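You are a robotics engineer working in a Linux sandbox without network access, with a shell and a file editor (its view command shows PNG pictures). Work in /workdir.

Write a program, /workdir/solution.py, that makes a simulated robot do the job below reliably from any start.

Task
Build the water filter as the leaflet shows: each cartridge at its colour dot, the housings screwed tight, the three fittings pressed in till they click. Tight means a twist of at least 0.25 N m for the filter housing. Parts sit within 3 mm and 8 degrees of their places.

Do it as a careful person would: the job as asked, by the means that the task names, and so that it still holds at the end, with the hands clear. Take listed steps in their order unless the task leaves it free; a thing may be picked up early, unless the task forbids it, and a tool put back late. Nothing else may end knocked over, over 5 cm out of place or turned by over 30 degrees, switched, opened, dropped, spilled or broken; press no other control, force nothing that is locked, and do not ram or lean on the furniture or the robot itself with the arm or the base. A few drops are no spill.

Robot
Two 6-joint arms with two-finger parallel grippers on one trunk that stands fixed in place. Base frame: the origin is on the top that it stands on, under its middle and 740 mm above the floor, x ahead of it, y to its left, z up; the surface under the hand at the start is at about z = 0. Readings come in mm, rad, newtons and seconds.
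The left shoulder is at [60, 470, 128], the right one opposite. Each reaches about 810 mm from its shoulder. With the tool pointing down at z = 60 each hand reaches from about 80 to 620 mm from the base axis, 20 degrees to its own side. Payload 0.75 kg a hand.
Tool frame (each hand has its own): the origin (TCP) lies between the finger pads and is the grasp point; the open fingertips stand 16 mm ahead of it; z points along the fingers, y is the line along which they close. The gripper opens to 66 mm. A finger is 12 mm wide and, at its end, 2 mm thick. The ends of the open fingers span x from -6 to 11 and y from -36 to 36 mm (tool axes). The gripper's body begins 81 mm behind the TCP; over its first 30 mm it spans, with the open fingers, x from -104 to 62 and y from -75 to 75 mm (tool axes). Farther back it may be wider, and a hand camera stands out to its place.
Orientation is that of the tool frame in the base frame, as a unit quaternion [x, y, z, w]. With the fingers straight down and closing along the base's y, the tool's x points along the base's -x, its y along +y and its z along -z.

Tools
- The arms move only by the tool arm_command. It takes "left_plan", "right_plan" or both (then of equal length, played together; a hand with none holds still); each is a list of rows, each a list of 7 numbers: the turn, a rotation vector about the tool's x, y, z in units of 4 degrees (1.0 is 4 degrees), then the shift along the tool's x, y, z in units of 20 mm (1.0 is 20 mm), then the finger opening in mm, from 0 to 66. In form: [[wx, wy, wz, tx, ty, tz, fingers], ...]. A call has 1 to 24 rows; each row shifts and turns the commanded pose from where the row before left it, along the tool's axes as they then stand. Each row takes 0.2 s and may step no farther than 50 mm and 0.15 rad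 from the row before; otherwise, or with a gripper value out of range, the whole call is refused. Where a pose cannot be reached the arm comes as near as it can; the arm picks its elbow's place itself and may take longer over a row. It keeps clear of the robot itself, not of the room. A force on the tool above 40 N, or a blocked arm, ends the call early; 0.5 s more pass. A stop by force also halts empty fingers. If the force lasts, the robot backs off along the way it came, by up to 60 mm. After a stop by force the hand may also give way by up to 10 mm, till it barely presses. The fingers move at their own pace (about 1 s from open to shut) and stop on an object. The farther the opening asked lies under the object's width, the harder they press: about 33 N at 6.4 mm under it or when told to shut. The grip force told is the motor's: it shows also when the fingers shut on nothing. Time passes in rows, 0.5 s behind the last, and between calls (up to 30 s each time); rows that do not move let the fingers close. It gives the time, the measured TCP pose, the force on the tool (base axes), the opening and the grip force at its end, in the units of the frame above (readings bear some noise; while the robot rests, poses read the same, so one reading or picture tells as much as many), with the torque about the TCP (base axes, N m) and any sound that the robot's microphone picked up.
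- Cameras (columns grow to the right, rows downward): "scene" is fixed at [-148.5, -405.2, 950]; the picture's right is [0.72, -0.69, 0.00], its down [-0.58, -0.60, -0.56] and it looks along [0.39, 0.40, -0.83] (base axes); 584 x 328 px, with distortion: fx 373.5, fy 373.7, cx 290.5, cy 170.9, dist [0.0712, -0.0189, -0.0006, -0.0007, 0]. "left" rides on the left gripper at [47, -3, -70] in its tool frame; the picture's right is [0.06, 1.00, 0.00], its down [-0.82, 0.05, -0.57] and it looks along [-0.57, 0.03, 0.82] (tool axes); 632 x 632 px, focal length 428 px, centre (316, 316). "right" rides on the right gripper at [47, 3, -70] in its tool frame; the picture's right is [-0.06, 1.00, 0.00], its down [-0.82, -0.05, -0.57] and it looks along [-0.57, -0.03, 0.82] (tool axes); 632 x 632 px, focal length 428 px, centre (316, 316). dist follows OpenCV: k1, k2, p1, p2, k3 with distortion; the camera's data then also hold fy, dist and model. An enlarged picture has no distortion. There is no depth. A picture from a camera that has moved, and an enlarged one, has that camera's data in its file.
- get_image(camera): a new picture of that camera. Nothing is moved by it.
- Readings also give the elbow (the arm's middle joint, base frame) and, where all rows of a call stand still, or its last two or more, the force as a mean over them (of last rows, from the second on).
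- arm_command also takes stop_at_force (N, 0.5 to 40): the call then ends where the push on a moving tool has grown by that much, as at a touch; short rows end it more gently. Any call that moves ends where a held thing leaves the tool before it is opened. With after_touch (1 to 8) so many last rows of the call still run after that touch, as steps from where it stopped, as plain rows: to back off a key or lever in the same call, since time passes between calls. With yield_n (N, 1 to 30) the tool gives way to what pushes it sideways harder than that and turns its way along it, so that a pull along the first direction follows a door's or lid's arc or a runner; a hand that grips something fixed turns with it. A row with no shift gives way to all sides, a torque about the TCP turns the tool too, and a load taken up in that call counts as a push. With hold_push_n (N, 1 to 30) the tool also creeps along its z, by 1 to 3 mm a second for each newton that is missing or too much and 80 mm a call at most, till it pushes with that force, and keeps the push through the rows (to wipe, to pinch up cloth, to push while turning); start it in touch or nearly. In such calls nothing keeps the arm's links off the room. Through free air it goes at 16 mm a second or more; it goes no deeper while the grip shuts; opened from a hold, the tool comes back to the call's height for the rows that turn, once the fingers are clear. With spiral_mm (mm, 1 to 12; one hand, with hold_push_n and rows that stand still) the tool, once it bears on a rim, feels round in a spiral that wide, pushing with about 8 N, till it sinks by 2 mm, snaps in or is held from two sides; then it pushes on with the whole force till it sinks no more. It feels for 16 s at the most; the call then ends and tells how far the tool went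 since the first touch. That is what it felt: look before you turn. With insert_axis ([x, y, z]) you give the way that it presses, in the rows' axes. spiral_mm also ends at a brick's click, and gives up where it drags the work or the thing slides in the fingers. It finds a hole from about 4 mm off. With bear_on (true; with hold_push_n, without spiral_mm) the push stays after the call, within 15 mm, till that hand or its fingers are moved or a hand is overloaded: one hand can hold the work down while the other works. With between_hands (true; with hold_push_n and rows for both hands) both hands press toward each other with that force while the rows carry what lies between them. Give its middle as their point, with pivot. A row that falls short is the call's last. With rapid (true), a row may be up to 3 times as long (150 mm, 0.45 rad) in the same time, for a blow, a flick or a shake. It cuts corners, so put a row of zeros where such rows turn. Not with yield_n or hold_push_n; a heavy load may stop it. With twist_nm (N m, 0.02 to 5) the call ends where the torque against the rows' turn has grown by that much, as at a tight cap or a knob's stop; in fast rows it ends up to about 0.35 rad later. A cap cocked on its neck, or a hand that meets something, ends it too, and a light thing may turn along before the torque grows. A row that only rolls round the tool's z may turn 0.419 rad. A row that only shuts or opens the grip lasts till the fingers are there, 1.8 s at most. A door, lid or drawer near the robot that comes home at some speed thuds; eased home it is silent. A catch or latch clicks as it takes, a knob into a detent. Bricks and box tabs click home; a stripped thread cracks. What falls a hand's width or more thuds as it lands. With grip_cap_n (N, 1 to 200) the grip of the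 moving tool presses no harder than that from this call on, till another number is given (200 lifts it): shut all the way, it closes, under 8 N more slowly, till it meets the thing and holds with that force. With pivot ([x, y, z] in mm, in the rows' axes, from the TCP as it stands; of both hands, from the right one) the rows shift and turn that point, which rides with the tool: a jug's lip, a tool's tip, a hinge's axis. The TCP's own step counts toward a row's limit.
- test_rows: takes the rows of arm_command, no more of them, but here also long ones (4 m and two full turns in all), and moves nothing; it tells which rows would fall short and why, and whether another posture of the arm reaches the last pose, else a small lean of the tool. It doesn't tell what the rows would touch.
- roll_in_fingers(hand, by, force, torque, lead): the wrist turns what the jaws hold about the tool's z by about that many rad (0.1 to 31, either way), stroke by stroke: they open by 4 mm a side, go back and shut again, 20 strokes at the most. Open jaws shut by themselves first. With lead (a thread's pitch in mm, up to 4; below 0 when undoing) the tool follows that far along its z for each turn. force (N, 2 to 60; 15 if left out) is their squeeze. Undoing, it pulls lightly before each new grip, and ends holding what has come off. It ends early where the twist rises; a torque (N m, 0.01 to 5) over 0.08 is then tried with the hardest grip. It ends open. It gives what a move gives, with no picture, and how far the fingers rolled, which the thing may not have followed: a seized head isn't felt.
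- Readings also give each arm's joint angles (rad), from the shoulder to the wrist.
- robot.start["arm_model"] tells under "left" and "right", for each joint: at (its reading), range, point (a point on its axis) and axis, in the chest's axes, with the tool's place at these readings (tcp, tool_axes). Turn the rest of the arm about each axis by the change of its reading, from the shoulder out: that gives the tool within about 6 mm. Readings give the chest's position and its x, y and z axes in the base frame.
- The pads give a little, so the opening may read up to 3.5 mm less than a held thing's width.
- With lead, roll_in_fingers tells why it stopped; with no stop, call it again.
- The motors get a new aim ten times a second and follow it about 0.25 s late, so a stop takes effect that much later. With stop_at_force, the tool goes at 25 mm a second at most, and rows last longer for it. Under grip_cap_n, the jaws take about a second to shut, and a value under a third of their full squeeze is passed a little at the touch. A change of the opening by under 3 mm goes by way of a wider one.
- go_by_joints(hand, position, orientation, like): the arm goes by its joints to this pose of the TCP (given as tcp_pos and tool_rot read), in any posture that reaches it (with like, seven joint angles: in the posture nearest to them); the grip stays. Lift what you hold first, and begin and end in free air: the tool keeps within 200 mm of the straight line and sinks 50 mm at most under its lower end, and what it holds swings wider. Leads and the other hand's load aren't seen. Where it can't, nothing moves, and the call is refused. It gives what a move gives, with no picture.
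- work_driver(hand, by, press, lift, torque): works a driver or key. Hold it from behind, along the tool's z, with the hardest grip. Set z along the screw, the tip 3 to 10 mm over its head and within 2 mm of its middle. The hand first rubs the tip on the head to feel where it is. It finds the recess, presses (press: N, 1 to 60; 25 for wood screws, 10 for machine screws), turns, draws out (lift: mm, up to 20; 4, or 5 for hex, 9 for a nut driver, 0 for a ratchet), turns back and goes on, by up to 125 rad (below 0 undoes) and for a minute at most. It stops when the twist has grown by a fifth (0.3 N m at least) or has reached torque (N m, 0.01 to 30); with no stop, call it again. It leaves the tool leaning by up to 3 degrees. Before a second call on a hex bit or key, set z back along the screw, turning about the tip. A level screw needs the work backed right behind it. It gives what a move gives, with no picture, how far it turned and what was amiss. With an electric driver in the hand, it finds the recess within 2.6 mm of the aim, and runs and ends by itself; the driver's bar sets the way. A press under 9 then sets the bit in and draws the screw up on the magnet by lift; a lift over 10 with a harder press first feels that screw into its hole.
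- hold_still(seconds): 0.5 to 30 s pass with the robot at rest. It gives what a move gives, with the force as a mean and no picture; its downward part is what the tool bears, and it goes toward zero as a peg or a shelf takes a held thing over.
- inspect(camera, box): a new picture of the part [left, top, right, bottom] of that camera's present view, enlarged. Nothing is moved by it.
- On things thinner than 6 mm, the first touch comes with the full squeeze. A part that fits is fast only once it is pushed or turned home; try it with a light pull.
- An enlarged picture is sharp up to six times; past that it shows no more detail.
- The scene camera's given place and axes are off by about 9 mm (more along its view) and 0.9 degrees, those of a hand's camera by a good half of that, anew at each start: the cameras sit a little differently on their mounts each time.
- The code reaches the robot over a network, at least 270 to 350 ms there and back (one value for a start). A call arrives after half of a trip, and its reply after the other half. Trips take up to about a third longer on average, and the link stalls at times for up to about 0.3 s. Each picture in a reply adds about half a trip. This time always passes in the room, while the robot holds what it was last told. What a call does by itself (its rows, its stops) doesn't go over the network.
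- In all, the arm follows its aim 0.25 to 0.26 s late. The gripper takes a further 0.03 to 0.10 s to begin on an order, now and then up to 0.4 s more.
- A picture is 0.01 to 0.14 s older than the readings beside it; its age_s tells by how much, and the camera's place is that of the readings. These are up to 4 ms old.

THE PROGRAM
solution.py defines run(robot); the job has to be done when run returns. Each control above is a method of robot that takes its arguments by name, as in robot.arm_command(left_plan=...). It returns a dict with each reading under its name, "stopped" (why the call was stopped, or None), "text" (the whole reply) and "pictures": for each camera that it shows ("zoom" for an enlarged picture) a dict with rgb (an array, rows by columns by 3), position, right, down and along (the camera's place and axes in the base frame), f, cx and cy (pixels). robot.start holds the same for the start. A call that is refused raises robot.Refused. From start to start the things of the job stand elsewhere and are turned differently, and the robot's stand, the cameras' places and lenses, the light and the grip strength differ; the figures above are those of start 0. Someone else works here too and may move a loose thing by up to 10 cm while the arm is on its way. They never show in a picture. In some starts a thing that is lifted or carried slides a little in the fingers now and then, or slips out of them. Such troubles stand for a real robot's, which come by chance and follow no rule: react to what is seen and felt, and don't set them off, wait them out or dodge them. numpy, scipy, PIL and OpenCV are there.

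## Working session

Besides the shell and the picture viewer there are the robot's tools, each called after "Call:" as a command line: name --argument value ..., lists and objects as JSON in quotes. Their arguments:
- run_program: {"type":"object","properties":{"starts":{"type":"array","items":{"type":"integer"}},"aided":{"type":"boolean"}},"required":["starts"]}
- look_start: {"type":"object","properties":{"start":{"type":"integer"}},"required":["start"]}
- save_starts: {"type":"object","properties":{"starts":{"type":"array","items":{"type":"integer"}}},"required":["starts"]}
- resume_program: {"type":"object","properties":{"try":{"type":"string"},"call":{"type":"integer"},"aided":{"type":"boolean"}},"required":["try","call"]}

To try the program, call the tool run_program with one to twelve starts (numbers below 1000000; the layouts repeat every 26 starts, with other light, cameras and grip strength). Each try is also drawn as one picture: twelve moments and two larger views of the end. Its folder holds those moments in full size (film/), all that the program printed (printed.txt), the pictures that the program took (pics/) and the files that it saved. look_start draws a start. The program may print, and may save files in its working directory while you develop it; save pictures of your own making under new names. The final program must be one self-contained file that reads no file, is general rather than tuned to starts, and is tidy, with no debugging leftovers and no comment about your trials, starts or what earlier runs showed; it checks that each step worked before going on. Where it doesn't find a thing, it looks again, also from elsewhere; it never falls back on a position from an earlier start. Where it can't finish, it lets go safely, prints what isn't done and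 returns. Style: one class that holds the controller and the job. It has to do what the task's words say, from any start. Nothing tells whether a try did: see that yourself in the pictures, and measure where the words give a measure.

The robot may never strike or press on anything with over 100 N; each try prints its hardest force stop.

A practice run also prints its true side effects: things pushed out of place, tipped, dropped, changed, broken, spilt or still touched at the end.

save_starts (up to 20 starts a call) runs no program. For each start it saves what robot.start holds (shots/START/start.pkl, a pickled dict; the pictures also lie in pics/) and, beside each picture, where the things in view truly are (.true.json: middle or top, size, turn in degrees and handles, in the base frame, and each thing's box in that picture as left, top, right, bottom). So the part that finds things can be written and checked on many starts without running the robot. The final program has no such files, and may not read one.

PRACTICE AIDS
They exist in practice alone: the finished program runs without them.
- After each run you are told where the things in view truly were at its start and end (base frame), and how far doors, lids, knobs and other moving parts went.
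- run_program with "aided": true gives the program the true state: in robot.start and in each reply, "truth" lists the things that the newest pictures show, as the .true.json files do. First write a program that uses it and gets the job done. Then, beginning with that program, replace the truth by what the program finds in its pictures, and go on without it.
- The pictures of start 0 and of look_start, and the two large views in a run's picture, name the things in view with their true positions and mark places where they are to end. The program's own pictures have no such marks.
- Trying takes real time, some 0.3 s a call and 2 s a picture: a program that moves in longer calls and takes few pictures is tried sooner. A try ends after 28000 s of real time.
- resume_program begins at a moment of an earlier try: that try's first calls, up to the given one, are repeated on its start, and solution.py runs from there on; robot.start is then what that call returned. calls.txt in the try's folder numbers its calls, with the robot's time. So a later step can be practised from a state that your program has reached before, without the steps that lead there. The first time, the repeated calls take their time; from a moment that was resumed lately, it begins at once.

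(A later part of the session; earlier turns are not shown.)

```bash
cd /workdir/dev; cat src/h_act.py
```

```text
    # ---- handling

    def grip(self, arm, thing, tool, width):
        """From the stand-off, shuts the fingers on a thing."""
        T = self.where(thing) @ tool
        self.settle(arm, T @ moved(-22 * Z), within=1.5)
        self.slide(arm, T, 6, free=False)
        if norm(place(inverse(T) @ self.tool(arm), 10 * Z) - 10 * Z) > 1.5:
            self.slide(arm, T, 6, free=False)
        say('at grip', twist(inverse(T) @ self.tool(arm)) * [57, 57, 57, 1, 1, 1])
        self.set_fingers(arm, 0)
        say('gap', arm.gap, 'of', width)
        if not width - 4.5 < arm.gap < width + 2:
            self.let_go(arm, opening_for(max(width, arm.gap)))
            raise Setback(f"the fingers missed the {thing.kind.name}")

    def let_go(self, arm, opening=None):
        """Opens the fingers and draws them back."""
        if arm.held:
            arm.held.pose, arm.held = self.where(arm.held), None
        self.set_fingers(arm, opening or opening_for(arm.width))
        self.slide(arm, self.tool(arm) @ STAND_OFF, 8)

    def check_grip(self, arm):
        if arm.gap < arm.width - 5:
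            say('lost', arm.gap, arm.width)
            thing, T = arm.held, self.where(arm.held)
            thing.pose, arm.held = moved(place(T, thing.kind.shape.middle) * (1, 1, 0)) @ thing.kind.rests[0], None
            thing.fallen = True
            raise Setback(f"the {thing.kind.name} has slipped out of the fingers")

    def pick_up(self, thing, endings):
        shifts, table = self.way_out(thing), grip_table(thing.kind.name)
        arm, i = self.first_grip(thing, endings, shifts)
        self.park(self.other(arm))
        self.set_fingers(arm, opening_for(table.widths[i]))
        thing.vain_grips.append(thing.pose @ table.tools[i])
        self.travel(arm, self.reach(arm, thing.pose @ table.tools[i] @ STAND_OFF))
        fit = fit_resting(self.past_others([self.look(arm)], thing), thing.kind, thing.pose, 2)
        if fit.merit < LEAST_MERIT:
            raise Setback(f"the {thing.kind.name} is not where it was")
        thing.pose = fit.pose
        self.grip(arm, thing, table.tools[i], table.widths[i])
        arm.held, arm.hold, arm.width, start = thing, inverse(table.tools[i]), table.widths[i], self.tool(arm)
        thing.handled, thing.not_at = True, []
        for shift in shifts:
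            self.slide(arm, moved(shift) @ start, 8, free=False)
        self.check_grip(arm)
        thing.vain_grips = []

    def put_down(self, arm):
        """Lays the held part on a free spot of the table: as it rests, or else in any way that the grip allows."""
        thing, kind, count = arm.held, arm.held.kind, 2400
        askew = np.arange(count) % 3 == 0
        attitudes = RANDOM.choice(kind.rests, count) @ RANDOM.choice(kind.symmetries, count)
        spots = (moved(RANDOM.uniform((100, -450, 0), (480, 450, 0), (count, 3))) @ spin(Z, RANDOM.choice(SPINS, count))
                 @ pose(RANDOM.normal(0, 0.6, (count, 3)) * askew[:, None]) @ attitudes)
        lowest = apply(spots, kind.points)[..., 2].min(1)
        tips = apply(spots @ inverse(arm.hold), hand_shape(opening_for(arm.width)).skin[:, :3])[..., 2].min(1)
        spots = moved(np.outer(np.clip(lowest - tips + 1, 0.5, 5) - lowest, Z)) @ spots
        room = clearance(apply(spots, kind.points[::5]), self.bodies(but=[thing]), 70.0).min(1)
        tools = spots[room > 20] @ inverse(arm.hold)
        costs = (abs(spots[:, 1, 3]) / 150 - room / 15 + 20 * askew)[room > 20]
        costs += self.rate(arm, tools, np.full(len(tools), arm.width), [45 * Z], thing)
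        if not (costs < np.inf).any():
            raise Setback(f"there is no place to put the {kind.name} down")
        T = tools[costs.argmin()]
        self.park(self.other(arm))
        self.travel(arm, self.reach(arm, moved(45 * Z) @ T))
        self.slide(arm, moved(10 * Z) @ T)
        self.slide(arm, T, 3, free=False)
        thing.fallen = True
        self.let_go(arm)

    def hand_over(self, giver, index, T):
        """Passes the held part, at the pose T, into the other hand."""
        taker, thing = self.other(giver), giver.held
        tool, width = grip_table(thing.kind.name).tools[index], grip_table(thing.kind.name).widths[index]
        self.park(taker)
        self.set_fingers(taker, opening_for(width))
        self.travel(giver, self.reach(giver, T @ inverse(giver.hold)))
        self.check_grip(giver)
        self.see_hold(giver, [self.look(giver)])
        self.travel(taker, self.reach(taker, self.where(thing) @ tool @ STAND_OFF))
        self.check_grip(giver)
        self.see_hold(giver, [self.look(taker)])
        self.grip(taker, thing, tool, width)
        taker.held, taker.hold, taker.width, giver.held = thing, inverse(tool), width, None
        self.let_go(giver)
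        self.check_grip(taker)

    def carrying(self, arm, seat, height):
        """The tool pose that has the held part so high over its seat."""
        return self.base.pose @ moved(height * Z) @ seat @ inverse(arm.hold)

    def offset(self, arm, seat):
        """Where the held part is from its seat, in the base's axes."""
        return (inverse(self.base.pose) @ self.where(arm.held) - seat)[:3, 3]

    def skew(self, arm, seat):
        """The angle by which the held part is turned from its seat."""
        turn = twist(inverse(self.base.pose @ seat) @ self.where(arm.held))
        return norm(turn[:2] if arm.held.kind.is_round else turn[:3])

    def sight_seat(self, arm, seat):
        """Finds the held part and its seat in the arm's latest view. Gives what see_hold and see_base say."""
        self.check_grip(arm)
        seen = self.see_hold(arm, [arm.view]), self.see_base([arm.view], seat[:3, 3])
        say('offset', '' if all(seen) else seen, self.offset(arm, seat), 'tilt', np.degrees(twist(inverse(self.base.pose @ seat) @ self.where(arm.held))[:3]))
        return seen

    def lower(self, arm, seat, height, sway=0.0, free=False):
        """Lowers the held part to a height over its seat.

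        The wrist, which has the least play, centres the part first, and may sway it in circles to find the opening.
        """
        miss, frames = self.offset(arm, seat), chain(arm.build, arm.q)
        lever = 1000 * joint_torques(arm.build, frames, self.where(arm.held)[:3, 3], self.base.pose[:3, :2].T) * WRIST
        steering = np.linalg.solve(lever.T @ lever + 900 * np.eye(6), lever.T).T
        centred, shares = arm.q - miss[:2] @ steering, paced(16 if sway else abs(miss[2] - height) / 3)
        down = self.reach(arm, moved(np.outer(shares, (height - miss[2]) * Z)) @ tool_pose(arm.build, centred))
        circles = sway * spin(Z, 6 * np.pi * shares)[:, :2, 0] * ramp(shares, 1, 0.9)[:, None]
        self.drive(arm, [centred, *(down + circles @ steering)], free, fine=True)
        say('lowered to', height, self.offset(arm, seat), arm.force, 'sway' * bool(sway))

    def hover(self, arm, seat):
        """Brings the held part over its seat and looks at both. Says whether the base was seen there."""
        self.park(self.other(arm))
        self.travel(arm, self.reach(arm, self.carrying(arm, seat, arm.held.kind.rims[0] + 20)))
        snap(self, 'hover ' + arm.held.kind.name)
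        self.look(arm)
        return self.sight_seat(arm, seat)[1]

    def enter(self, arm, seat, rim):
        """Brings the held part a little way past the height at which it may catch on a rim."""
        kind = arm.held.kind
        for tries_left in (2, 1, 0):
            if self.leeway(arm, self.reach(arm, self.carrying(arm, seat, kind.drop)), arm.gap, self.bodies(arm)) < -4.5:
                raise Setback(f"the {kind.name} has shifted in the fingers")
            self.settle(arm, self.carrying(arm, seat, rim + 12), arm.hold[:3, 3])
            self.lower(arm, seat, rim + 7, free=True)
            part_seen, base_seen = self.sight_seat(arm, seat)
            doubtful = tries_left and (not part_seen or base_seen is False)
            if doubtful or self.skew(arm, seat) > 0.06 or norm(self.offset(arm, seat)[:2]) > 4:
                continue
            self.lower(arm, seat, rim + 3, free=True)
            for sway in (0, 1.2, 2.0):
                self.lower(arm, seat, max(rim - 9, kind.drop - 4), sway)
                self.sight_seat(arm, seat)
                offset, skew = self.offset(arm, seat), self.skew(arm, seat)
                if arm.held.fast or offset[2] < max(rim - 5, kind.drop + 1) and norm(offset[:2]) < 3 and skew < 0.1:
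                    return
                self.slide(arm, moved(3 * Z) @ self.tool(arm), free=False)
                if skew > 0.12:
                    break
            self.slide(arm, moved(17 * Z) @ self.tool(arm), 6, free=False)
        raise Setback(f"the {kind.name} does not go in")

    def turn(self, arm, thing, angle):
        """Turns a gripped housing down its thread, slowly near the seal. Says whether a torque stopped it."""
        start, axis, height, angles = self.tool(arm), self.where(thing), thing.seat[2, 3] - DECK, [0.0]
        while angles[-1] < angle:
            angles.append(min(angles[-1] + (0.03 if height - angles[-1] * LEAD < SEAL_TOP + 0.3 else 0.12), angle))
        angles = np.array(angles)
        path = self.reach(arm, axis @ pose(np.outer(-angles, Z), np.outer(-angles * LEAD, Z)) @ inverse(axis) @ start)
        aims = self.leads(arm, path)[0][1:] + bearing(arm.build, path, 8)
        stopped = self.send(arm, aims[[0, 0]]) or self.send(arm, aims[1:], twist_nm=0.2)
        turned = angles[norm(path - arm.q, axis=1).argmin()]
        thing.seat = moved(-min(turned * LEAD, height - SEAL_TOP) * Z) @ thing.seat
        say('turned', turned, 'of', angle, 'height', thing.seat[2, 3] - DECK, arm.force, arm.torque, arm.gap)
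        return stopped is not None

    def twisting(self, arm):
        """The torque with which the hand twists clockwise, seen from above, with the friction of its own joints."""
        return arm.torque @ arm.reading[:3, :3] @ self.tool(arm)[2, :3]

    def tighten(self, arm, thing, torque):
        """Twists a gripped housing on in small steps. Says whether it stood up to the torque.

        The hand bears on the housing meanwhile, or the base would turn along.
        """
        start, axis, angle = self.tool(arm), self.where(thing), 0.01
        ends = self.reach(arm, axis @ spin(Z, np.array([0, -PROOF_TURN])) @ inverse(axis) @ start)
        lead = np.clip((ends[1] - arm.q) / 0.005, -1, 1) * arm.play
        while angle < PROOF_TURN:
            q = ends[0] + angle / PROOF_TURN * (ends[1] - ends[0])
            if self.send(arm, [self.eased(arm, q) + lead + bearing(arm.build, q, 11 + 50 * angle)] * 5):
                break
            say('proof', angle, arm.force, arm.torque, self.twisting(arm))
            if self.twisting(arm) > torque:
                return True
            angle += np.clip((torque - self.twisting(arm)) / 9, 0.01, 0.035)
        return False
```

```bash
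cd /workdir/dev; cat src/f_look.py src/g_plan.py
```

```text
    # ---- looking

    def look(self, arm):
        """A view from the arm's camera. The camera's place in it is also the finest reading of the arm's pose."""
        picture = self.robot.get_image(camera=arm.name)["pictures"][arm.name]
        turn = Rotation.from_matrix(np.transpose([picture[key] for key in ("right", "down", "along")])).as_rotvec()
        reading = pose(turn, picture["position"]) @ inverse(arm.drawn.mount)
        arm.q, arm.picture = joints_for(arm.drawn, reading, 1), picture
        arm.trim = 0.8 * arm.trim + 0.2 * (reading - arm.reading)[:3, 3]
        arm.view = make_view(picture, self.tool(arm), arm.build.mount, arm.gap)
        return arm.view

    def viewpoints(self, arm, targets, distances, slant, count=600):
        """Random postures from which the camera has one of the targets just above the fingertips."""
        tilt, swing, roll = RANDOM.random((3, count)) ** [[0.5], [1], [1]] * [[slant], [2 * np.pi], [2 * np.pi]]
        cameras = (moved(RANDOM.choice(np.atleast_2d(targets), count)) @ spin(Z, swing) @ spin(X, np.pi - tilt)
                   @ spin(Z, roll) @ moved(-np.outer(RANDOM.uniform(*distances, count), Z)) @ spin(X, -0.27))
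        q = joints_for(arm.build, cameras @ inverse(arm.build.mount), 2)
        return q[joint_room(q) > 0.1]

    def only_clear(self, arm, postures, berth=20.0):
        return postures[self.leeway(arm, postures, arm.gap, self.bodies(arm), self.load(arm), 3) > berth]

    def tour(self, arm, postures):
        """Views from the postures, the nearest first."""
        postures = list(postures)
        while postures:
            self.travel(arm, postures.pop(norm((np.array(postures) - arm.q) * JOINT_REACH, axis=1).argmin()))
            yield self.look(arm)

    def sight_fingers(self, arm, pictures):
        views = [make_view(picture, np.eye(4), arm.build.mount, None) for picture in pictures]
        fit = max((fit_pose(views, finger_outline(WIDE_OPEN), np.eye(4), arm.build.mount, BUILD_SPREAD[7] * share)
                   for share in (1, 1, 0.3)), key=lambda fit: fit.quality)
        return make_sighting(arm.name, None, views[0], fit, (0.002, 0.1))

    def sight_base(self, view):
        """Searches a view, also one from an arm that is not yet calibrated, for the base. Gives its fit or None."""
        guesses = likely_poses([view], BASE.shape, False, BASE.rests[0], np.array([50, -300]), np.array([600, 300]), 2)
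        fits = [fit_pose([view], BASE.shape, T @ spin(Z, half), T, (0.04, 0.04, 0.04, 6, 6, 12))
                for T in guesses for half in (0, np.pi)]
        fits = [fit for fit in fits if fit.quality > 0.6 and fit.count > 300]
        return max(fits, key=lambda fit: fit.quality + colour_score([view], BASE.shape, fit.pose) / 2, default=None)

    def novel_viewpoint(self, arm, base, used, eager):
        """A posture with the base in view. An eager choice goes far to be unlike the postures already used."""
        if base is None or not used:
            choice = self.viewpoints(arm, TABLE_MIDDLE if base is None else base[:3, 3], (400, 480), 0.5, 3000)
        else:
            choice = self.viewpoints(arm, apply(base, NECKS) / 2 + base[:3, 3] / 2, (220, 420), 0.75, 4000)
        choice = self.only_clear(arm, choice[:400], 38 if len(used) < 3 else 20)
        novelty = norm((choice[:, None] - np.array(used + [arm.q])) * (4, 3, 2, 1.5, 1.5, 0.6), axis=-1).min(1)
        return choice[np.argmax(novelty * eager - norm((choice - arm.q) * JOINT_REACH, axis=1) / 400)]

    def calibrate(self):
        """Learns the true build of both arms and where their cameras sit, from many views of the base."""
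        sightings, base = {}, None
        for arm in self.arms:
            self.park(arm)
        for arm, wanted in ((self.left, 8), (self.right, 9), (self.left, 9)):
            self.park(self.other(arm))
            pictures, strays = [], 0
            while len(used := [s.q for s in sightings.values() if s.hand == arm.name and s.q is not None]) < wanted:
                if len(pictures) > 2 * wanted or strays > 2:
                    raise Setback("the base is not to be seen at rest")
                self.travel(arm, self.novel_viewpoint(arm, base, used, bool(pictures)))
                view = self.look(arm)
                pictures.append(arm.picture)
                if len(used) in (0, 5):
                    sightings[arm.name] = self.sight_fingers(arm, pictures[-6:])
                    view = make_view(arm.picture, self.tool(arm), inverse(sightings[arm.name].pose), arm.gap)
                fit = self.sight_base(view)
                if fit and base is None:
                    base = levelled(fit.pose)
                limits = np.repeat((0.35, 110 if len(used) < 4 else 20), 3)
                if fit and (abs(twist(inverse(base) @ fit.pose)) > limits).any():
                    strays += 1
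                elif fit:
                    sightings[len(sightings)] = make_sighting(arm.name, arm.q, view, fit, (0.0005, 0.15))
                    builds, base, misses = calibrate(list(sightings.values()), base)
                    self.left.build, self.right.build = builds.values()
        if np.sort(misses)[-3] > 8 or misses[-1] > 8:
            raise Setback("the views of the base do not agree")
        self.base = self.note(BASE, base)

    def note(self, kind, T):
        self.things.append(Record(kind=kind, pose=T, seat=None, fast=False, fallen=False, handled=False,
                                  not_at=[], vain_grips=[]))
        return self.things[-1]

    def survey(self, arm, count=7):
        """Views from above that together cover the arm's side of the table, most of it twice."""
        self.park(self.other(arm))
        spots = np.array(box(range(-40, 721, 40), -arm.build.side * np.arange(-20, 621, 40), (0, 100)), float)
        spots = spots[clearance(spots, FIXTURES) > 0]
        choice = self.only_clear(arm, self.viewpoints(arm, spots[spots[:, 2] == 0], (400, 470), 0.3, 1000))
        cameras = tool_pose(arm.build, choice) @ arm.build.mount
        covers = pixel(arm.view.free, project(arm.view, apply(inverse(cameras), spots)))
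        covers &= angle_between(cameras[:, None, :3, 3] - spots, Z) < 0.65
        wanted, chosen = np.ones(len(spots)), []
        for _ in range(count):
            chosen.append(np.argmax(covers @ wanted))
            wanted[covers[chosen[-1]]] *= 0.25
            covers[chosen[-1]] = False
        return list(self.tour(arm, choice[chosen]))

    def past_others(self, views, thing):
        """Tells the views what may hide a thing from them, and where they show things that are known already."""
        hands = [(hand_shape(round(arm.gap)), self.tool(arm)) for arm in self.arms]
        for view in views:
            fresh = [hand for arm, hand in zip(self.arms, hands[::-1]) if arm.view is view]
            view.hidden_by, vacant = self.bodies(but=[thing], keep_out=False) + fresh, view.free.astype(np.uint8)
            for other in self.things:
                if other is not thing and other.kind.name not in ("base", "board", "bar", "spout"):
                    blot_out(vacant, view, apply(self.where(other), other.kind.points))
            view.vacant = vacant > 0
        return views

    def can_rest(self, thing, T, slack):
        """Whether a thing at T would lie on something, and not inside it by more than the share slack."""
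        if thing.kind.name not in PARTS:
            return True
        middle = place(T, thing.kind.shape.middle * Z)
        points = np.r_[[middle, middle + 10 * Z], apply(T, thing.kind.points)]
        room = np.minimum(clearance(points, self.bodies(but=[thing], keep_out=False)), points[:, 2])
        return room[0] > -3 and room[1] > -6 and room.min() < 7 and (room < -5).mean() < slack

    def discover(self, views, thing, low, high, least=LEAST_MERIT):
        """Searches the views for a thing between the corners low and high. Says whether it was found."""
        kind, views = thing.kind, self.past_others(views, thing)
        low = np.maximum(low, self.table[0])
        high = np.maximum(np.minimum(high, self.table[1]), low + 30)
        taken = [self.where(other) for other in self.things if other.kind is kind and other is not thing]
        girth = min(np.ptp(kind.points[:, :2], axis=0))

        def possible(T, slack):
            return self.can_rest(thing, T, slack) and all(
                norm(place(T - other, kind.shape.middle)) > 0.8 * girth for other in taken + thing.not_at)

        guesses = [T for cue, rest in itertools.product(kind.cues, kind.rests)
                   for T in likely_poses(views, cue, kind.is_round, rest, low, high, 7 * len(kind.cues))
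                   if possible(T, 0.3)]
        guesses.sort(key=lambda T: -promise(views, kind, T))
        fits = [fit_resting(views, kind, T, askew=thing.fallen) for T in guesses[:6]]
        merits = [fit.merit * shown(views, kind, fit.pose) * possible(fit.pose, 0.18) for fit in fits]
        say('discover', kind.name, [(round(merits[k], 2), place(fits[k].pose, kind.shape.middle).round()) for k in np.argsort(merits)[::-1][:3]])
        if max(merits, default=0) > least:
            thing.pose = fits[np.argmax(merits)].pose
        return max(merits, default=0) > least

    def take_stock(self):
        """Finds the walls and everything on the table."""
        kinds = [LEAFLET, BOARD, BOARD, *[HOUSING] * 3, *CARTRIDGES.values(), *[SEAL] * 3, ELBOW, SPOUT, STOPPER]
        self.things = [self.base]
        missing, views = [self.note(kind, NOWHERE) for kind in kinds], []
        for _ in range(3):
            views += self.survey(self.left) + self.survey(self.right)
            self.table = np.array([(-60, table_edge(views, 1, -520, -700)),
                                   (table_edge(views, 0, 670, 800), table_edge(views, 1, 560, 720))])
            missing = [thing for thing in missing if not self.discover(views, thing, *self.table)]
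            if all(thing.kind is STOPPER or thing.kind is ELBOW for thing in missing):
                break
        self.walls[:2], self.keep_out = self.table[1], []
        boards = [levelled(thing.pose) for thing in self.things if thing.kind is BOARD and thing.pose is not NOWHERE]
        for seal in [thing for thing in self.things if thing.kind is SEAL]:
            for board in boards:
                spot = (inverse(board) @ seal.pose)[:3, 3] * (1, 1, 0)
                if (abs(spot) < BOARD.shape.high).all():
                    seal.pose = self.note(BAR, board @ moved(spot)).pose @ SEAL.rests[0]

    def views_of(self, arm, thing, count, distances, slant=0.7):
        """Views of where a thing is thought to be, from different sides."""
        points = apply(self.where(thing), RANDOM.permutation(thing.kind.points)[:12])
        choice = self.only_clear(arm, self.viewpoints(arm, points.mean(0), distances, slant, 3000)[:250])
        eyes = (tool_pose(arm.build, choice) @ arm.build.mount)[:, :3, 3]
        rays = np.linspace(points, eyes[:, None], 40)[3:-4]
        worth = 3 * (clearance(rays, self.bodies(arm, [thing], False), 5.0) > 3).all(0).mean(1)
        worth = worth - norm((choice - arm.q) * JOINT_REACH, axis=1) / 1500 - norm(eyes - points.mean(0), axis=1) / 300
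        chosen = []
        for _ in range(min(count, len(choice))):
            chosen.append(np.argmax(worth))
            worth -= 1.5 * ramp(angle_between(eyes - points.mean(0), eyes[chosen[-1]] - points.mean(0)), 0.7, 0)
            worth -= norm((choice - choice[chosen[-1]]) * JOINT_REACH, axis=1) / 1000
        if not chosen and distances[1] < 500:
            return self.views_of(arm, thing, count, np.add(distances, 80), slant + 0.15)
        if not chosen:
            raise Setback(f"there is no place to look at the {thing.kind.name} from")
        return self.past_others(list(self.tour(arm, choice[chosen])), thing)

    def nearer(self, thing):
        """The arm on a thing's side of the table; the other is parked."""
        arm = self.left if self.where(thing)[1, 3] > 0 else self.right
        self.park(self.other(arm))
        return arm

    def neighbours(self, thing, within):
        """The other loose parts that lie within some distance of a thing, the nearest first."""
        others = [other for other in self.things if other.kind.name in PARTS and other is not thing
                  and other.seat is None and other.pose is not NOWHERE and not self.holder(other)]
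        rooms = [clearance(apply(thing.pose, thing.kind.points), [(other.kind.solid, other.pose)], within).min()
                 for other in others]
        return [others[k] for k in np.argsort(rooms) if rooms[k] < within]

    def confirm(self, thing):
        """Looks closely at where a loose thing is thought to be, and at its neighbours. Says whether it is there."""
        views = self.views_of(self.nearer(thing), thing, 2, (160, 260))
        spot = place(thing.pose, thing.kind.shape.middle)[:2]
        for other in self.neighbours(thing, 40.0):
            fit = fit_resting(self.past_others(views, other), other.kind, other.pose, askew=True)
            if fit.merit * shown(views, other.kind, fit.pose) > 1.5 * LEAST_MERIT:
                other.pose = fit.pose
        fit = fit_resting(self.past_others(views, thing), thing.kind, thing.pose, askew=True)
        if fit.merit < 1.5 * LEAST_MERIT and self.discover(views, thing, spot - 60, spot + 60, LEAST_MERIT / 2):
            fit = max(fit, fit_resting(views, thing.kind, thing.pose, askew=True), key=lambda fit: fit.merit)
        thing.pose = fit.pose
        return fit.merit * shown(views, thing.kind, fit.pose) > 1.25 * LEAST_MERIT

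    def track_down(self, thing, views, low, high):
        """Looks closely at the likeliest places of a thing in some views, one by one. Says whether it was found."""
        for _ in range(3):
            if not self.discover(views, thing, low, high, LEAST_MERIT / 2):
                break
            guess = thing.pose
            if self.confirm(thing):
                return True
            thing.not_at.append(guess)
        return False

    def locate(self, thing):
        """Finds a loose thing: where it was, else round there, else anywhere on the table."""
        if thing.pose is not NOWHERE:
            if self.confirm(thing):
                return
            views, spot = self.views_of(self.nearer(thing), thing, 3, (340, 450), 0.5), thing.pose[:2, 3]
            if self.track_down(thing, views, spot - 200, spot + 200):
                return
            thing.not_at = []
        thing.fallen = True
        if not self.track_down(thing, self.survey(self.left) + self.survey(self.right), *self.table):
            thing.pose, thing.not_at = NOWHERE, []
            raise Setback(f"the {thing.kind.name} is nowhere to be seen")

    def see_hold(self, arm, views):
        """Finds how the held part sits in the fingers. Says whether it showed well."""
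        tool, views = self.tool(arm), self.past_others(views, arm.held)
        best, least = None, 0.42
        for wider in (1, 2.5, 4, 4):
            spread = np.multiply((0.04, 0.1, 0.04, 2.5, 0.4 if views[0] is arm.view else 2, 2.5), wider)
            fit = fit_thing(views, arm.held.kind, tool @ arm.hold, tool @ moved(10 * Z), spread)
            best, least = fit if fit.match > least else best, max(least, fit.match + 0.05, 0.5)
            if wider > 1 and least > 0.63 and best.quality > 0.65:
                break
        if best:
            say('hold', twist(inverse(tool) @ best.pose @ inverse(arm.hold)) * [57, 57, 57, 1, 1, 1])
            arm.hold = inverse(tool) @ best.pose
        return bool(best)

    def see_base(self, views, spot):
        """Finds the base anew round one of its spots. Says whether it was there; None if too little is in view."""
        guess, views = levelled(self.base.pose), self.past_others(views, self.base)
        for wider, least in ((1, 20), (3, 90)):
            spread = (0.003, 0.003, 0.02 * wider, 3 * wider, 3 * wider, 1)
            fit = fit_thing(views, BASE, guess, guess @ moved(spot), spread)
            if fit.count < least:
                return None if fit.count < 50 else False
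            if fit.match > 0.45:
                say('base', place(fit.pose, spot) - place(self.base.pose, spot))
                self.base.pose = fit.pose if fit.count > 35 else self.base.pose
                return True
        return False

    def find_base(self, spot, arm):
        """Finds the base with an arm's camera where it was, else round there with that of an empty hand."""
        for distances in ((220, 340), (260, 400), (340, 460), (340, 460)):
            self.park(self.other(arm))
            views = self.views_of(arm, self.base, 1 if arm.held else 2, distances)
            if self.see_base(views, spot):
                return
            fits = [fit for view in views if (fit := self.sight_base(view))]
            if fits:
                self.base.pose = max(fits, key=lambda fit: fit.quality).pose
            arm = self.other(arm) if arm.held else arm
        raise Setback("the base is nowhere to be seen")

    def read_dots(self):
        """The colours of the dots at the three necks."""
        votes = np.zeros((len(NECKS), len(COLOURS)))
        for _ in range(4):
            arm = self.nearer(self.base)
            self.find_base(ORIGIN, arm)
            for k, neck in enumerate(NECKS):
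                points = apply(self.base.pose, neck + DOT + box((-2, 0, 2), (-2, 0, 2), (0,)))
                seen = in_sight(arm.view, points)
                colours = pixel(arm.view.image, project(arm.view, apply(inverse(arm.view.camera), points)))
                votes[k] += [(tint_match(colours, colour) * seen).mean() for colour in COLOURS]
            say('dots', votes.round(1).tolist())
            *_, second, best = sorted((votes[range(3), order].sum(), order)
                                      for order in itertools.permutations(range(3)))
            if best[0] > second[0] + 0.7:
                return [COLOURS[k] for k in best[1]]
        raise Setback("the colour dots cannot be read")

    def examine(self, thing, seat):
        """Looks from two sides at a part that has been put in. Gives its twist from the seat; None if it's gone."""
        views = self.views_of(self.nearer(thing), thing, 2, (150, 260), 0.9)
        if not self.see_base(views, seat[:3, 3]):
            self.find_base(seat[:3, 3], self.nearer(thing))
        T, yaw = self.where(thing), 0.001 if thing.kind.is_round else 0.1
        fits = [fit_thing(self.past_others(views, thing), thing.kind, T, T, (lean, lean, yaw, 1.5, 1.5, rise))
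                for lean, rise in ((0.02, 1.5), (0.1, 6))]
        fit = fits[1] if fits[1].match > fits[0].match + 0.05 else fits[0]
        say('examined', thing.kind.name, twist(inverse(self.base.pose @ seat) @ fit.pose) * [57, 57, 57, 1, 1, 1], fit.match, fit.merit)
        return twist(inverse(self.base.pose @ seat) @ fit.pose) if fit.match > 0.4 else None

    # ---- choosing grips

    def rate(self, arm, tools, widths, shifts, thing):
        """The cost of each tool pose for gripping a thing that is moved by the shifts; infinite where it won't do."""
        ways = [tools, tools @ moved(-14 * Z), tools @ STAND_OFF, *(moved(shift) @ tools for shift in shifts)]
        q, bodies = joints_for(arm.build, np.array(ways), 2), self.bodies(but=[thing])
        inside = np.where(np.ptp(q, axis=0).max(-1) < 1.2, joint_room(q).min(0), -1)
        comfort = np.where(inside > 0, 4.0, 0)
        for width, postures in itertools.product(set(widths), q):
            some = np.flatnonzero((widths == width) & (comfort > 1))
            room, need = self.rooms(arm, postures[some], opening_for(width), bodies, far=26.0)
            comfort[some] = np.minimum(comfort[some], (room / need).min(1))
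        lean = angle_between(tools[:, :3, 2], -Z)
        costs = 2 * ramp(inside, 0.25, 0) + 5 * ramp(comfort, 4, 1) ** 2 + 1.5 * lean ** 2
        costs += 16 * ramp(q[..., 2].min(0), 0.95, 0.5) ** 2    # an arm at full stretch cannot correct
        return np.where(comfort > 1, costs + self.whim * RANDOM.random(len(costs)), np.inf)

    def way_out(self, thing):
        """The shifts by which a thing comes free: straight up, or first out from under what hangs over it."""
        boards = [other for other in self.things if other.kind is BOARD or other.kind is BAR]
        points, bodies = apply(thing.pose, thing.kind.points), self.bodies(but=[thing, *boards])
        least = min(clearance(points + 4 * Z, bodies).min(), 3) - 0.5
        for length in (0, 30, 70, 120, 170):
            ways = [np.array([4 * Z, 4 * Z + aside, 45 * Z + aside])
                    for aside in length * spin(Z, SPINS if length else SPINS[:1])[:, :3, 0]]
            rooms = np.array([clearance(points + np.linspace(way[:2], way[1:], 25).reshape(-1, 1, 3), bodies).min(1)
                              for way in ways])
            if (rooms.min(1) > least).any():
                return ways[np.argmax(np.where(rooms.min(1) > least, rooms.mean(1), -np.inf))][0 if length else 2:]
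        return np.array([45 * Z])

    def picking_costs(self, arm, thing, shifts):
        """For each grip in the part's table, the cost of picking it up with that grip."""
        table, lowest = grip_table(thing.kind.name), apply(thing.pose, thing.kind.points)[:, 2].min()
        sunk = sum(level - lowest for level in (0, BOARD_TOP) if 0 < level - lowest < 4.5)
        tools = moved(sunk * Z) @ thing.pose @ table.tools     # a part that seems sunk shows where the top truly is
        costs = self.rate(arm, tools, table.widths, shifts, thing) + table.costs
        return costs + sum(5 * ramp(norm(twist(inverse(T) @ tools)[:, :3], axis=1), 1, 0) for T in thing.vain_grips)

    def seating_costs(self, arm, thing, seat, tools, widths):
        return self.rate(arm, self.base.pose @ moved(thing.kind.drop * Z) @ seat @ tools, widths,
                         [(thing.kind.rims[0] + 20) * Z], thing)

    def ending_costs(self, arm, thing, seat):
        """For each grip in the part's table, the cost of seating it with that grip."""
        table = grip_table(thing.kind.name)
        least = np.full(table.groups.max() + 1, np.inf)
        np.minimum.at(least, table.groups, self.seating_costs(arm, thing, seat, table.tools, table.widths))
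        return least[table.groups] + table.costs + table.blind_costs

    def meeting(self, thing, grips):
        """A pose in which both arms can hold a part, each with its (arm, tool, width); None if there is none."""
        poses = pose(Rotation.random(2500, random_state=RANDOM).as_rotvec(),
                     RANDOM.uniform((170, -130, 170), (430, 130, 340), (2500, 3))) @ moved(-thing.kind.shape.middle)
        postures = [joints_for(arm.build, np.array([poses @ tool, poses @ tool @ STAND_OFF]), 2)
                    for arm, tool, _ in grips]
        inside = joint_room(np.concatenate(postures)).min(0)
        costs = poses[:, 2, 3] / 200 + 2 * ramp(inside, 0.4, 0) + sum(abs(q[0, :, 3:]).sum(1) for q in postures) / 4
        for i in [i for i in np.argsort(costs) if inside[i] > 0.1][:60]:
            if all(self.leeway(arm, q[:, i], opening_for(width), self.bodies(but=[thing])
                               + self.arm_bodies(self.other(arm), others[0, i], width)[1:],
                               apply(inverse(tool), thing.kind.points), 3).min() > 20
                   for (arm, tool, width), q, others in zip(grips, postures, postures[::-1])):
                return poses[i]
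        return None

    def passing(self, thing, grip, costs):
        """The best way to pass a part on from a grip, given the other hand's costs: (cost, index, pose) or None."""
        table, (arm, tool, width) = grip_table(thing.kind.name), grip
        choice = partners(table, np.flatnonzero(costs < np.inf), tool, width)
        costs = costs + 1.5 * (1 + table.tools[:, :3, 2] @ tool[:3, 2])
        for i in sorted(choice, key=lambda i: costs[i])[:8]:
            T = self.meeting(thing, [grip, (self.other(arm), table.tools[i], table.widths[i])])
            if T is not None:
                return costs[i], i, T
        return None

    def passing_twice(self, thing, grip, costs):
        """As passing, but such that the first hand can take the part back with a grip of finite cost."""
        table = grip_table(thing.kind.name)
        between, choice = np.full(len(costs), np.inf), partners(table, np.arange(len(costs)), *grip[1:])
        for i in np.argsort(costs + RANDOM.random(len(costs)))[:5]:
            some = partners(table, choice, table.tools[i], table.widths[i])
            crowding = table.tools[some, :3, 2] @ table.tools[i, :3, 2]
            between[some] = np.minimum(between[some], costs[i] + table.costs[some] + crowding)
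        return self.passing(thing, grip, between)

    def first_grip(self, thing, endings, shifts):
        """The arm and the grip with which to pick a part up, so that it is seated with the fewest changes of hand."""
        table = grip_table(thing.kind.name)
        picks = np.array([self.picking_costs(arm, thing, shifts) for arm in self.arms])
        totals = picks + np.minimum([endings[arm.name] for arm in self.arms], 6 * PASSING_COST)
        order = [divmod(k, picks.shape[1]) for k in np.argsort(picks + 2 * RANDOM.random(picks.shape), axis=None)[:14]
                 if picks.flat[k] < np.inf]
        say('grips', (picks < np.inf).sum(1), [(e < np.inf).sum() for e in endings.values()], (totals < np.inf).sum(1), totals.min())
        for changes, (k, i) in itertools.product((1, 2), order):
            arm, plan = self.arms[k], self.passing if changes == 1 else self.passing_twice
            last = endings[self.other(arm).name if changes == 1 else arm.name]
            if picks[k, i] + PASSING_COST * changes + last.min() < totals.min() - 3:
                way = plan(thing, (arm, table.tools[i], table.widths[i]), last)
                totals[k, i] = min(totals[k, i], picks[k, i] + PASSING_COST * changes + (way[0] if way else np.inf))
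        if totals.min() == np.inf:
            raise Setback(f"there is no way to grip the {thing.kind.name}")
        k, i = divmod(totals.argmin(), totals.shape[1])
        say('pick', self.arms[k].name, table.widths[i], 'cost', picks[k, i], totals.min(), 'lean', np.degrees(angle_between((thing.pose @ table.tools[i])[:3, 2], -Z)), shifts[-1])
        return self.arms[k], i

    def best_stroke(self, thing):
        """The arm, the jaws' width and the row of grips through which a housing on its neck is best turned."""
        table, strokes = grip_table(thing.kind.name), []
        for arm in self.arms:
            tools = self.where(thing) @ table.tools
            costs, q = self.rate(arm, tools, table.widths, [], thing), joints_for(arm.build, tools)
            for group in set(table.groups[table.costs < 2]):
                run = []
                for i in np.tile(np.flatnonzero(table.groups == group)[::-1], 2):
                    run = run[-23:] + [i] if run and abs(q[i] - q[run[-1]]).max() < 0.6 else [i]
                    run = run * bool(costs[i] < np.inf)
                    if len(run) > 2:
                        lean = angle_between(tools[i, :3, 2], -Z)
                        cost = 20 / (len(run) - 1) + costs[run].max() / 2 + 3 * lean - table.widths[i] / 10
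                        strokes.append((cost, arm, run))
        if not strokes:
            raise Setback("there is no way to turn the housing")
        _, arm, run = min(strokes, key=lambda stroke: stroke[0])
        say('stroke', arm.name, table.widths[run[0]], len(run), 'lean', np.degrees(angle_between(table.tools[run[0], :3, 2], -Z)))
        return arm, table.widths[run[0]], table.tools[run]
```

```bash
cd /workdir/dev; cat ev sb; W=150 ./ev 032_60 | tail -50
```

```text
#!/bin/bash
# ev [run] : events without the fits
cd /workdir/runs; d=${1:-$(ls -d 0*|tail -1)}; d=${d/_s*t/_}; d=${d/_/_start}; echo $d; grep -vE "${2:-fit#| base \[| hold \[}" $d/events.txt | tr -s ' ' | sed 's/\.0\b//g;s/\[ /[/g;s/ \]/]/g' | cut -c1-${W:-200}
#!/bin/bash
# sb run pattern [lines] [exclude]: the events before the first such setback
W=${W:-105} ./ev $1 "${4:- base \[|fit#.* base|gap |SNAP|lowered|hold}" | grep -m1 -B${3:-4} "SETBACK.*$2" | sed 's/array//g'
[779] discover stopper [(0.2, array([496., -71., 16.])), (0.18, array([493., -4., 16.])), (0.1, array([509., -69., 8.]))]
[779] discover stopper []
[813] discover stopper [(0.63, array([493., -3., 16.])), (0.16, array([504., -8., 8.])), (0.12, array([120., 17., 29.]))]
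[817] grips [10 31] [96, 0] [10 31] 61.41
[817] pick right 8 cost 4.04 18.19 lean 30.22 [0. 0. 45.]
[827] at grip [0.1 -0.07 -0.05 -0.56 0.2 -1.42]
[828] gap 6.40 of 8
[829] SNAP pass stopper
[839] at grip [0.08 0. 0.03 0.16 0.18 0.88]
[840] gap 16.50 of 18
[845] SNAP hover stopper
[846] offset [-0.6 -1.41 31.68] tilt [0.73 -0.03 -0.5]
[852] lowered to 21 [1.81 -1.36 20.86] [-1.3 1.9 -0.9] 
[852] offset [1.71 -1.3 21.46] tilt [1.21 0.99 -0.75]
[854] lowered to 17 [0.4 -1.46 15.54] [0.5 0.6 -0.7] 
[856] lowered to 5 [1.19 1.53 10.7] [-0.6 -0.6 0.] 
[856] offset [0.82 1.67 10.8] tilt [2.43 -0.48 0.95]
[859] lowered to 5 [0.38 1.67 3.54] [-1.2 0.6 0.2] sway
[859] offset [0.25 2.09 3.66] tilt [1.99 -0.71 2.04]
[859] SNAP in stopper
[860] robot: heard: snap
[861] lowered to -3 [0.62 1.89 -0.19] [-0.3 4.1 4.8] 
[861] offset [0.7 2.26 0.11] tilt [1.14 -0.29 1.03]
[868] examined stopper [-0.12 -0. -0. -0.17 0.89 -0.84] 0.70 0.69
[868] SNAP before spout
[875] grips [4 48] [0, 70] [4 48] 60.01
[875] pick right 26 cost 0.16 22.36 lean 18.54 [0. 0. 45.]
[881] at grip [0.15 -0.09 -0.44 -0.96 0.02 -0.97]
[882] gap 24.80 of 26
[883] SNAP pass spout
[895] at grip [-0.2 -0.16 -0.04 1.12 1.02 -0.29]
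[896] gap 8.80 of 10
[898] SNAP pass spout
[909] at grip [-0.02 -0.09 0.19 -0.65 0.36 -0.47]
[910] gap 24.80 of 26
[916] SNAP hover spout
[917] offset [-1.73 1.2 30.16] tilt [-0.93 -0.52 9.37]
[923] lowered to 21 [0.28 0.02 22.61] [-0.3 0.2 -1.2] 
[923] offset [0.36 -0.13 22.44] tilt [0.3 0.03 0.62]
[925] lowered to 17 [-0.19 0.68 17.31] [-0.6 -1.1 0.1] 
[927] lowered to 5 [0.01 -0.52 4.53] [1. 1.7 -2.5] 
[927] offset [-0.07 1.96 5.31] tilt [0.01 -0.34 0.33]
[927] SNAP in spout
[929] lowered to -3 [0.28 -0.47 1.18] [-0.3 -3.1 0.6] 
[930] robot: heard: snap
[931] lowered to -6 [0.33 -0.85 1.04] [-2.8 -12.3 10.2] 
[931] offset [0.52 -3.04 0.55] tilt [-0.77 -0.35 0.45]
[939] examined spout [-0.26 0.13 1.78 -0.61 -0.54 -0.8] 0.55 0.48
[942] END [('oracar', -85, 0, 78, 343), ('blacar', 0, 0, 78, 336), ('grecar', 84, 0, 78, 8), ('filhou', -85, 0, 93, 39), ('filhou', 0, 0, 93, 107), ('
[942] SNAP end
```

```bash
cd /workdir/dev; W=170 ./ev 032_60 'XXXX' | grep -n -i "spout" | sed 's/array//g' | head -40; ls ../runs/032_start60 ../runs/032_start60/film; cat vf.py | head -40
```

```text
15:[83] discover spout [(0.51, ([537., -57., 15.])), (0.48, ([484., -47., 7.])), (0.34, ([501., -49., 15.]))]
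697:[708] fit#315 spout m0.52 t0.55 q0.43 n210 [0.1 0.1 3.1] true-[-48. 10.6 -5.2]
698:[708] fit#316 spout m0.53 t0.55 q0.44 n208 [-0. 0.1 -0.8] true-[-48. 10.4 -4.4]
699:[708] fit#317 spout m0.52 t0.55 q0.44 n208 [-0.1 0.2 -0.9] true-[-48. 10.4 -4.3]
710:[714] fit#324 spout m0.63 t0.67 q0.65 n313 [-1.1 1.5 1.7] true-[-46.9 9.1 -7.]
711:[714] fit#325 spout m0.63 t0.67 q0.65 n313 [-0. 0.1 -0.4] true-[-46.9 8.9 -6.5]
712:[714] fit#326 spout m0.63 t0.67 q0.65 n313 [-0. 0.1 -0.4] true-[-46.9 9. -6.5]
722:[720] fit#333 spout m0.58 t0.61 q0.58 n224 [-0.8 -0.2 0.8] true-[-46.1 9.2 -7.8]
723:[720] fit#334 spout m0.57 t0.60 q0.57 n228 [-0. -0. 0.2] true-[-46.1 9.2 -8.]
724:[720] fit#335 spout m0.57 t0.60 q0.57 n227 [-0. 0. 0.1] true-[-46.1 9.2 -7.9]
727:[724] fit#336 spout m0.73 t0.68 q0.63 n172 [0.4 0.4 -0.2] true-[-46.6 8.8 -7.5]
821:[868] SNAP before spout
822:[875] fit#379 spout m0.48 t0.56 q0.54 n298 [-2.7 1.3 -1.] true-[-51.1 2.1 1.]
823:[875] fit#380 spout m0.48 t0.56 q0.55 n298 [-0. 0. 0.1] true-[-51.1 2.1 0.9]
824:[875] fit#381 spout m0.48 t0.56 q0.55 n298 [-0. 0. 0.1] true-[-51.1 2.1 0.9]
827:[878] fit#382 spout m0.48 t0.60 q0.61 n189 [0.3 -0.1 -0.5] true-[-51.4 2.2 1.5]
830:[883] SNAP pass spout
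831:[887] fit#383 spout m0.65 t0.66 q0.61 n133 [1.1 0.2 0.7] true-[6.5 14.6 -53.8]
832:[887] fit#384 spout m0.65 t0.66 q0.61 n133 [1.1 0.2 0.7] true-[6.5 14.6 -53.8]
833:[887] fit#385 spout m0.64 t0.66 q0.59 n133 [1.1 0.2 0.7] true-[6.5 14.6 -53.8]
834:[887] fit#386 spout m0.59 t0.63 q0.60 n137 [0. 1.9 1.4] true-[7.6 12.9 -54.5]
836:[890] fit#387 spout m0.43 t0.45 q0.43 n161 [0.5 1. -0.2] true-[5.9 15.2 -53.4]
837:[890] fit#388 spout m0.38 t0.42 q0.41 n158 [0.9 -2.5 -5.5] true-[5.5 18.7 -48.1]
838:[890] fit#389 spout m0.38 t0.39 q0.38 n167 [-1.5 2.2 -4.6] true-[7.9 14. -49.1]
839:[890] fit#390 spout m0.38 t0.39 q0.38 n167 [-1.5 2.2 -4.6] true-[7.9 14. -49.1]
843:[898] SNAP pass spout
844:[904] fit#391 spout m0.54 t0.49 q0.50 n114 [1.8 0.8 1.] true-[-14.9 -42.4 31.3]
845:[904] fit#392 spout m0.33 t0.31 q0.33 n117 [-0.1 0.2 -0.1] true-[-12.9 -41.9 32.4]
846:[904] fit#393 spout m0.33 t0.30 q0.33 n117 [-0.1 0.3 -0.1] true-[-12.9 -41.9 32.4]
847:[904] fit#394 spout m0.33 t0.30 q0.33 n117 [-0.1 0.3 -0.1] true-[-12.9 -41.9 32.4]
849:[906] fit#395 spout m0.59 t0.55 q0.46 n190 [-1. 2.1 3.4] true-[-14.3 -45. 28.]
850:[906] fit#396 spout m0.61 t0.56 q0.48 n184 [-0.9 7.2 -0.2] true-[-14.3 -50.1 31.6]
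851:[906] fit#397 spout m0.59 t0.55 q0.43 n190 [-1.2 3.9 2.] true-[-14. -46.8 29.4]
852:[906] fit#398 spout m0.60 t0.56 q0.46 n179 [-1.6 6.2 2.2] true-[-13.6 -49.1 29.2]
856:[916] SNAP hover spout
857:[917] fit#399 spout m0.73 t0.67 q0.68 n134 [0.9 -1.9 0.4] true-[14.5 -53.7 1.3]
858:[917] fit#400 spout m0.87 t0.80 q0.80 n130 [-3.1 -3.4 0.5] true-[18.5 -52.1 1.1]
864:[923] fit#402 spout m0.85 t0.78 q0.76 n130 [-0.2 0.7 -0.2] true-[9.9 -53.6 2.3]
865:[923] fit#403 spout m0.85 t0.78 q0.76 n130 [-0.1 0.2 0.] true-[9.8 -53.1 2.]
872:[927] fit#405 spout m0.80 t0.72 q0.70 n121 [0. -0. 0.1] true-[10. -54.1 2.]
../runs/032_start60:
calls.txt
events.txt
film
film.png
log.pkl
pics
printed.txt
solution.py

../runs/032_start60/film:
00_0s.png
01_58s.png
02_124s.png
03_209s.png
04_369s.png
05_574s.png
06_884s.png
07_1091s.png
08_1343s.png
09_1652s.png
10_2143s.png
11_2500s.png
"""vf.py size run:fit,fit run:v12 ..."""
from fake import *
ims=[];names=[];size=int(sys.argv[1])
for a in sys.argv[2:]:
    run,ks=a.split(':'); L=loadrun(run.replace('_','_start'))
    for k in ks.split(','):
        if k[0]=='v': ims.append(np.clip(getview(L,int(k[1:])%len(L['views'])).image[...,::-1],0,255).astype(np.uint8)); names.append(run+':'+k); continue
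        full=k.endswith('f'); f=L['fits'][int(k.rstrip('f'))]
        for i in f['views']: ims.append(draw(getview(L,i),[(KINDS[f['kind']].shape,f['pose'])],crop=not full,size=size)); names.append(f'{run}:{k} v{i}')
sheet(ims,cols=min(len(ims),max(1,1600//size)),size=size,names=names)
```

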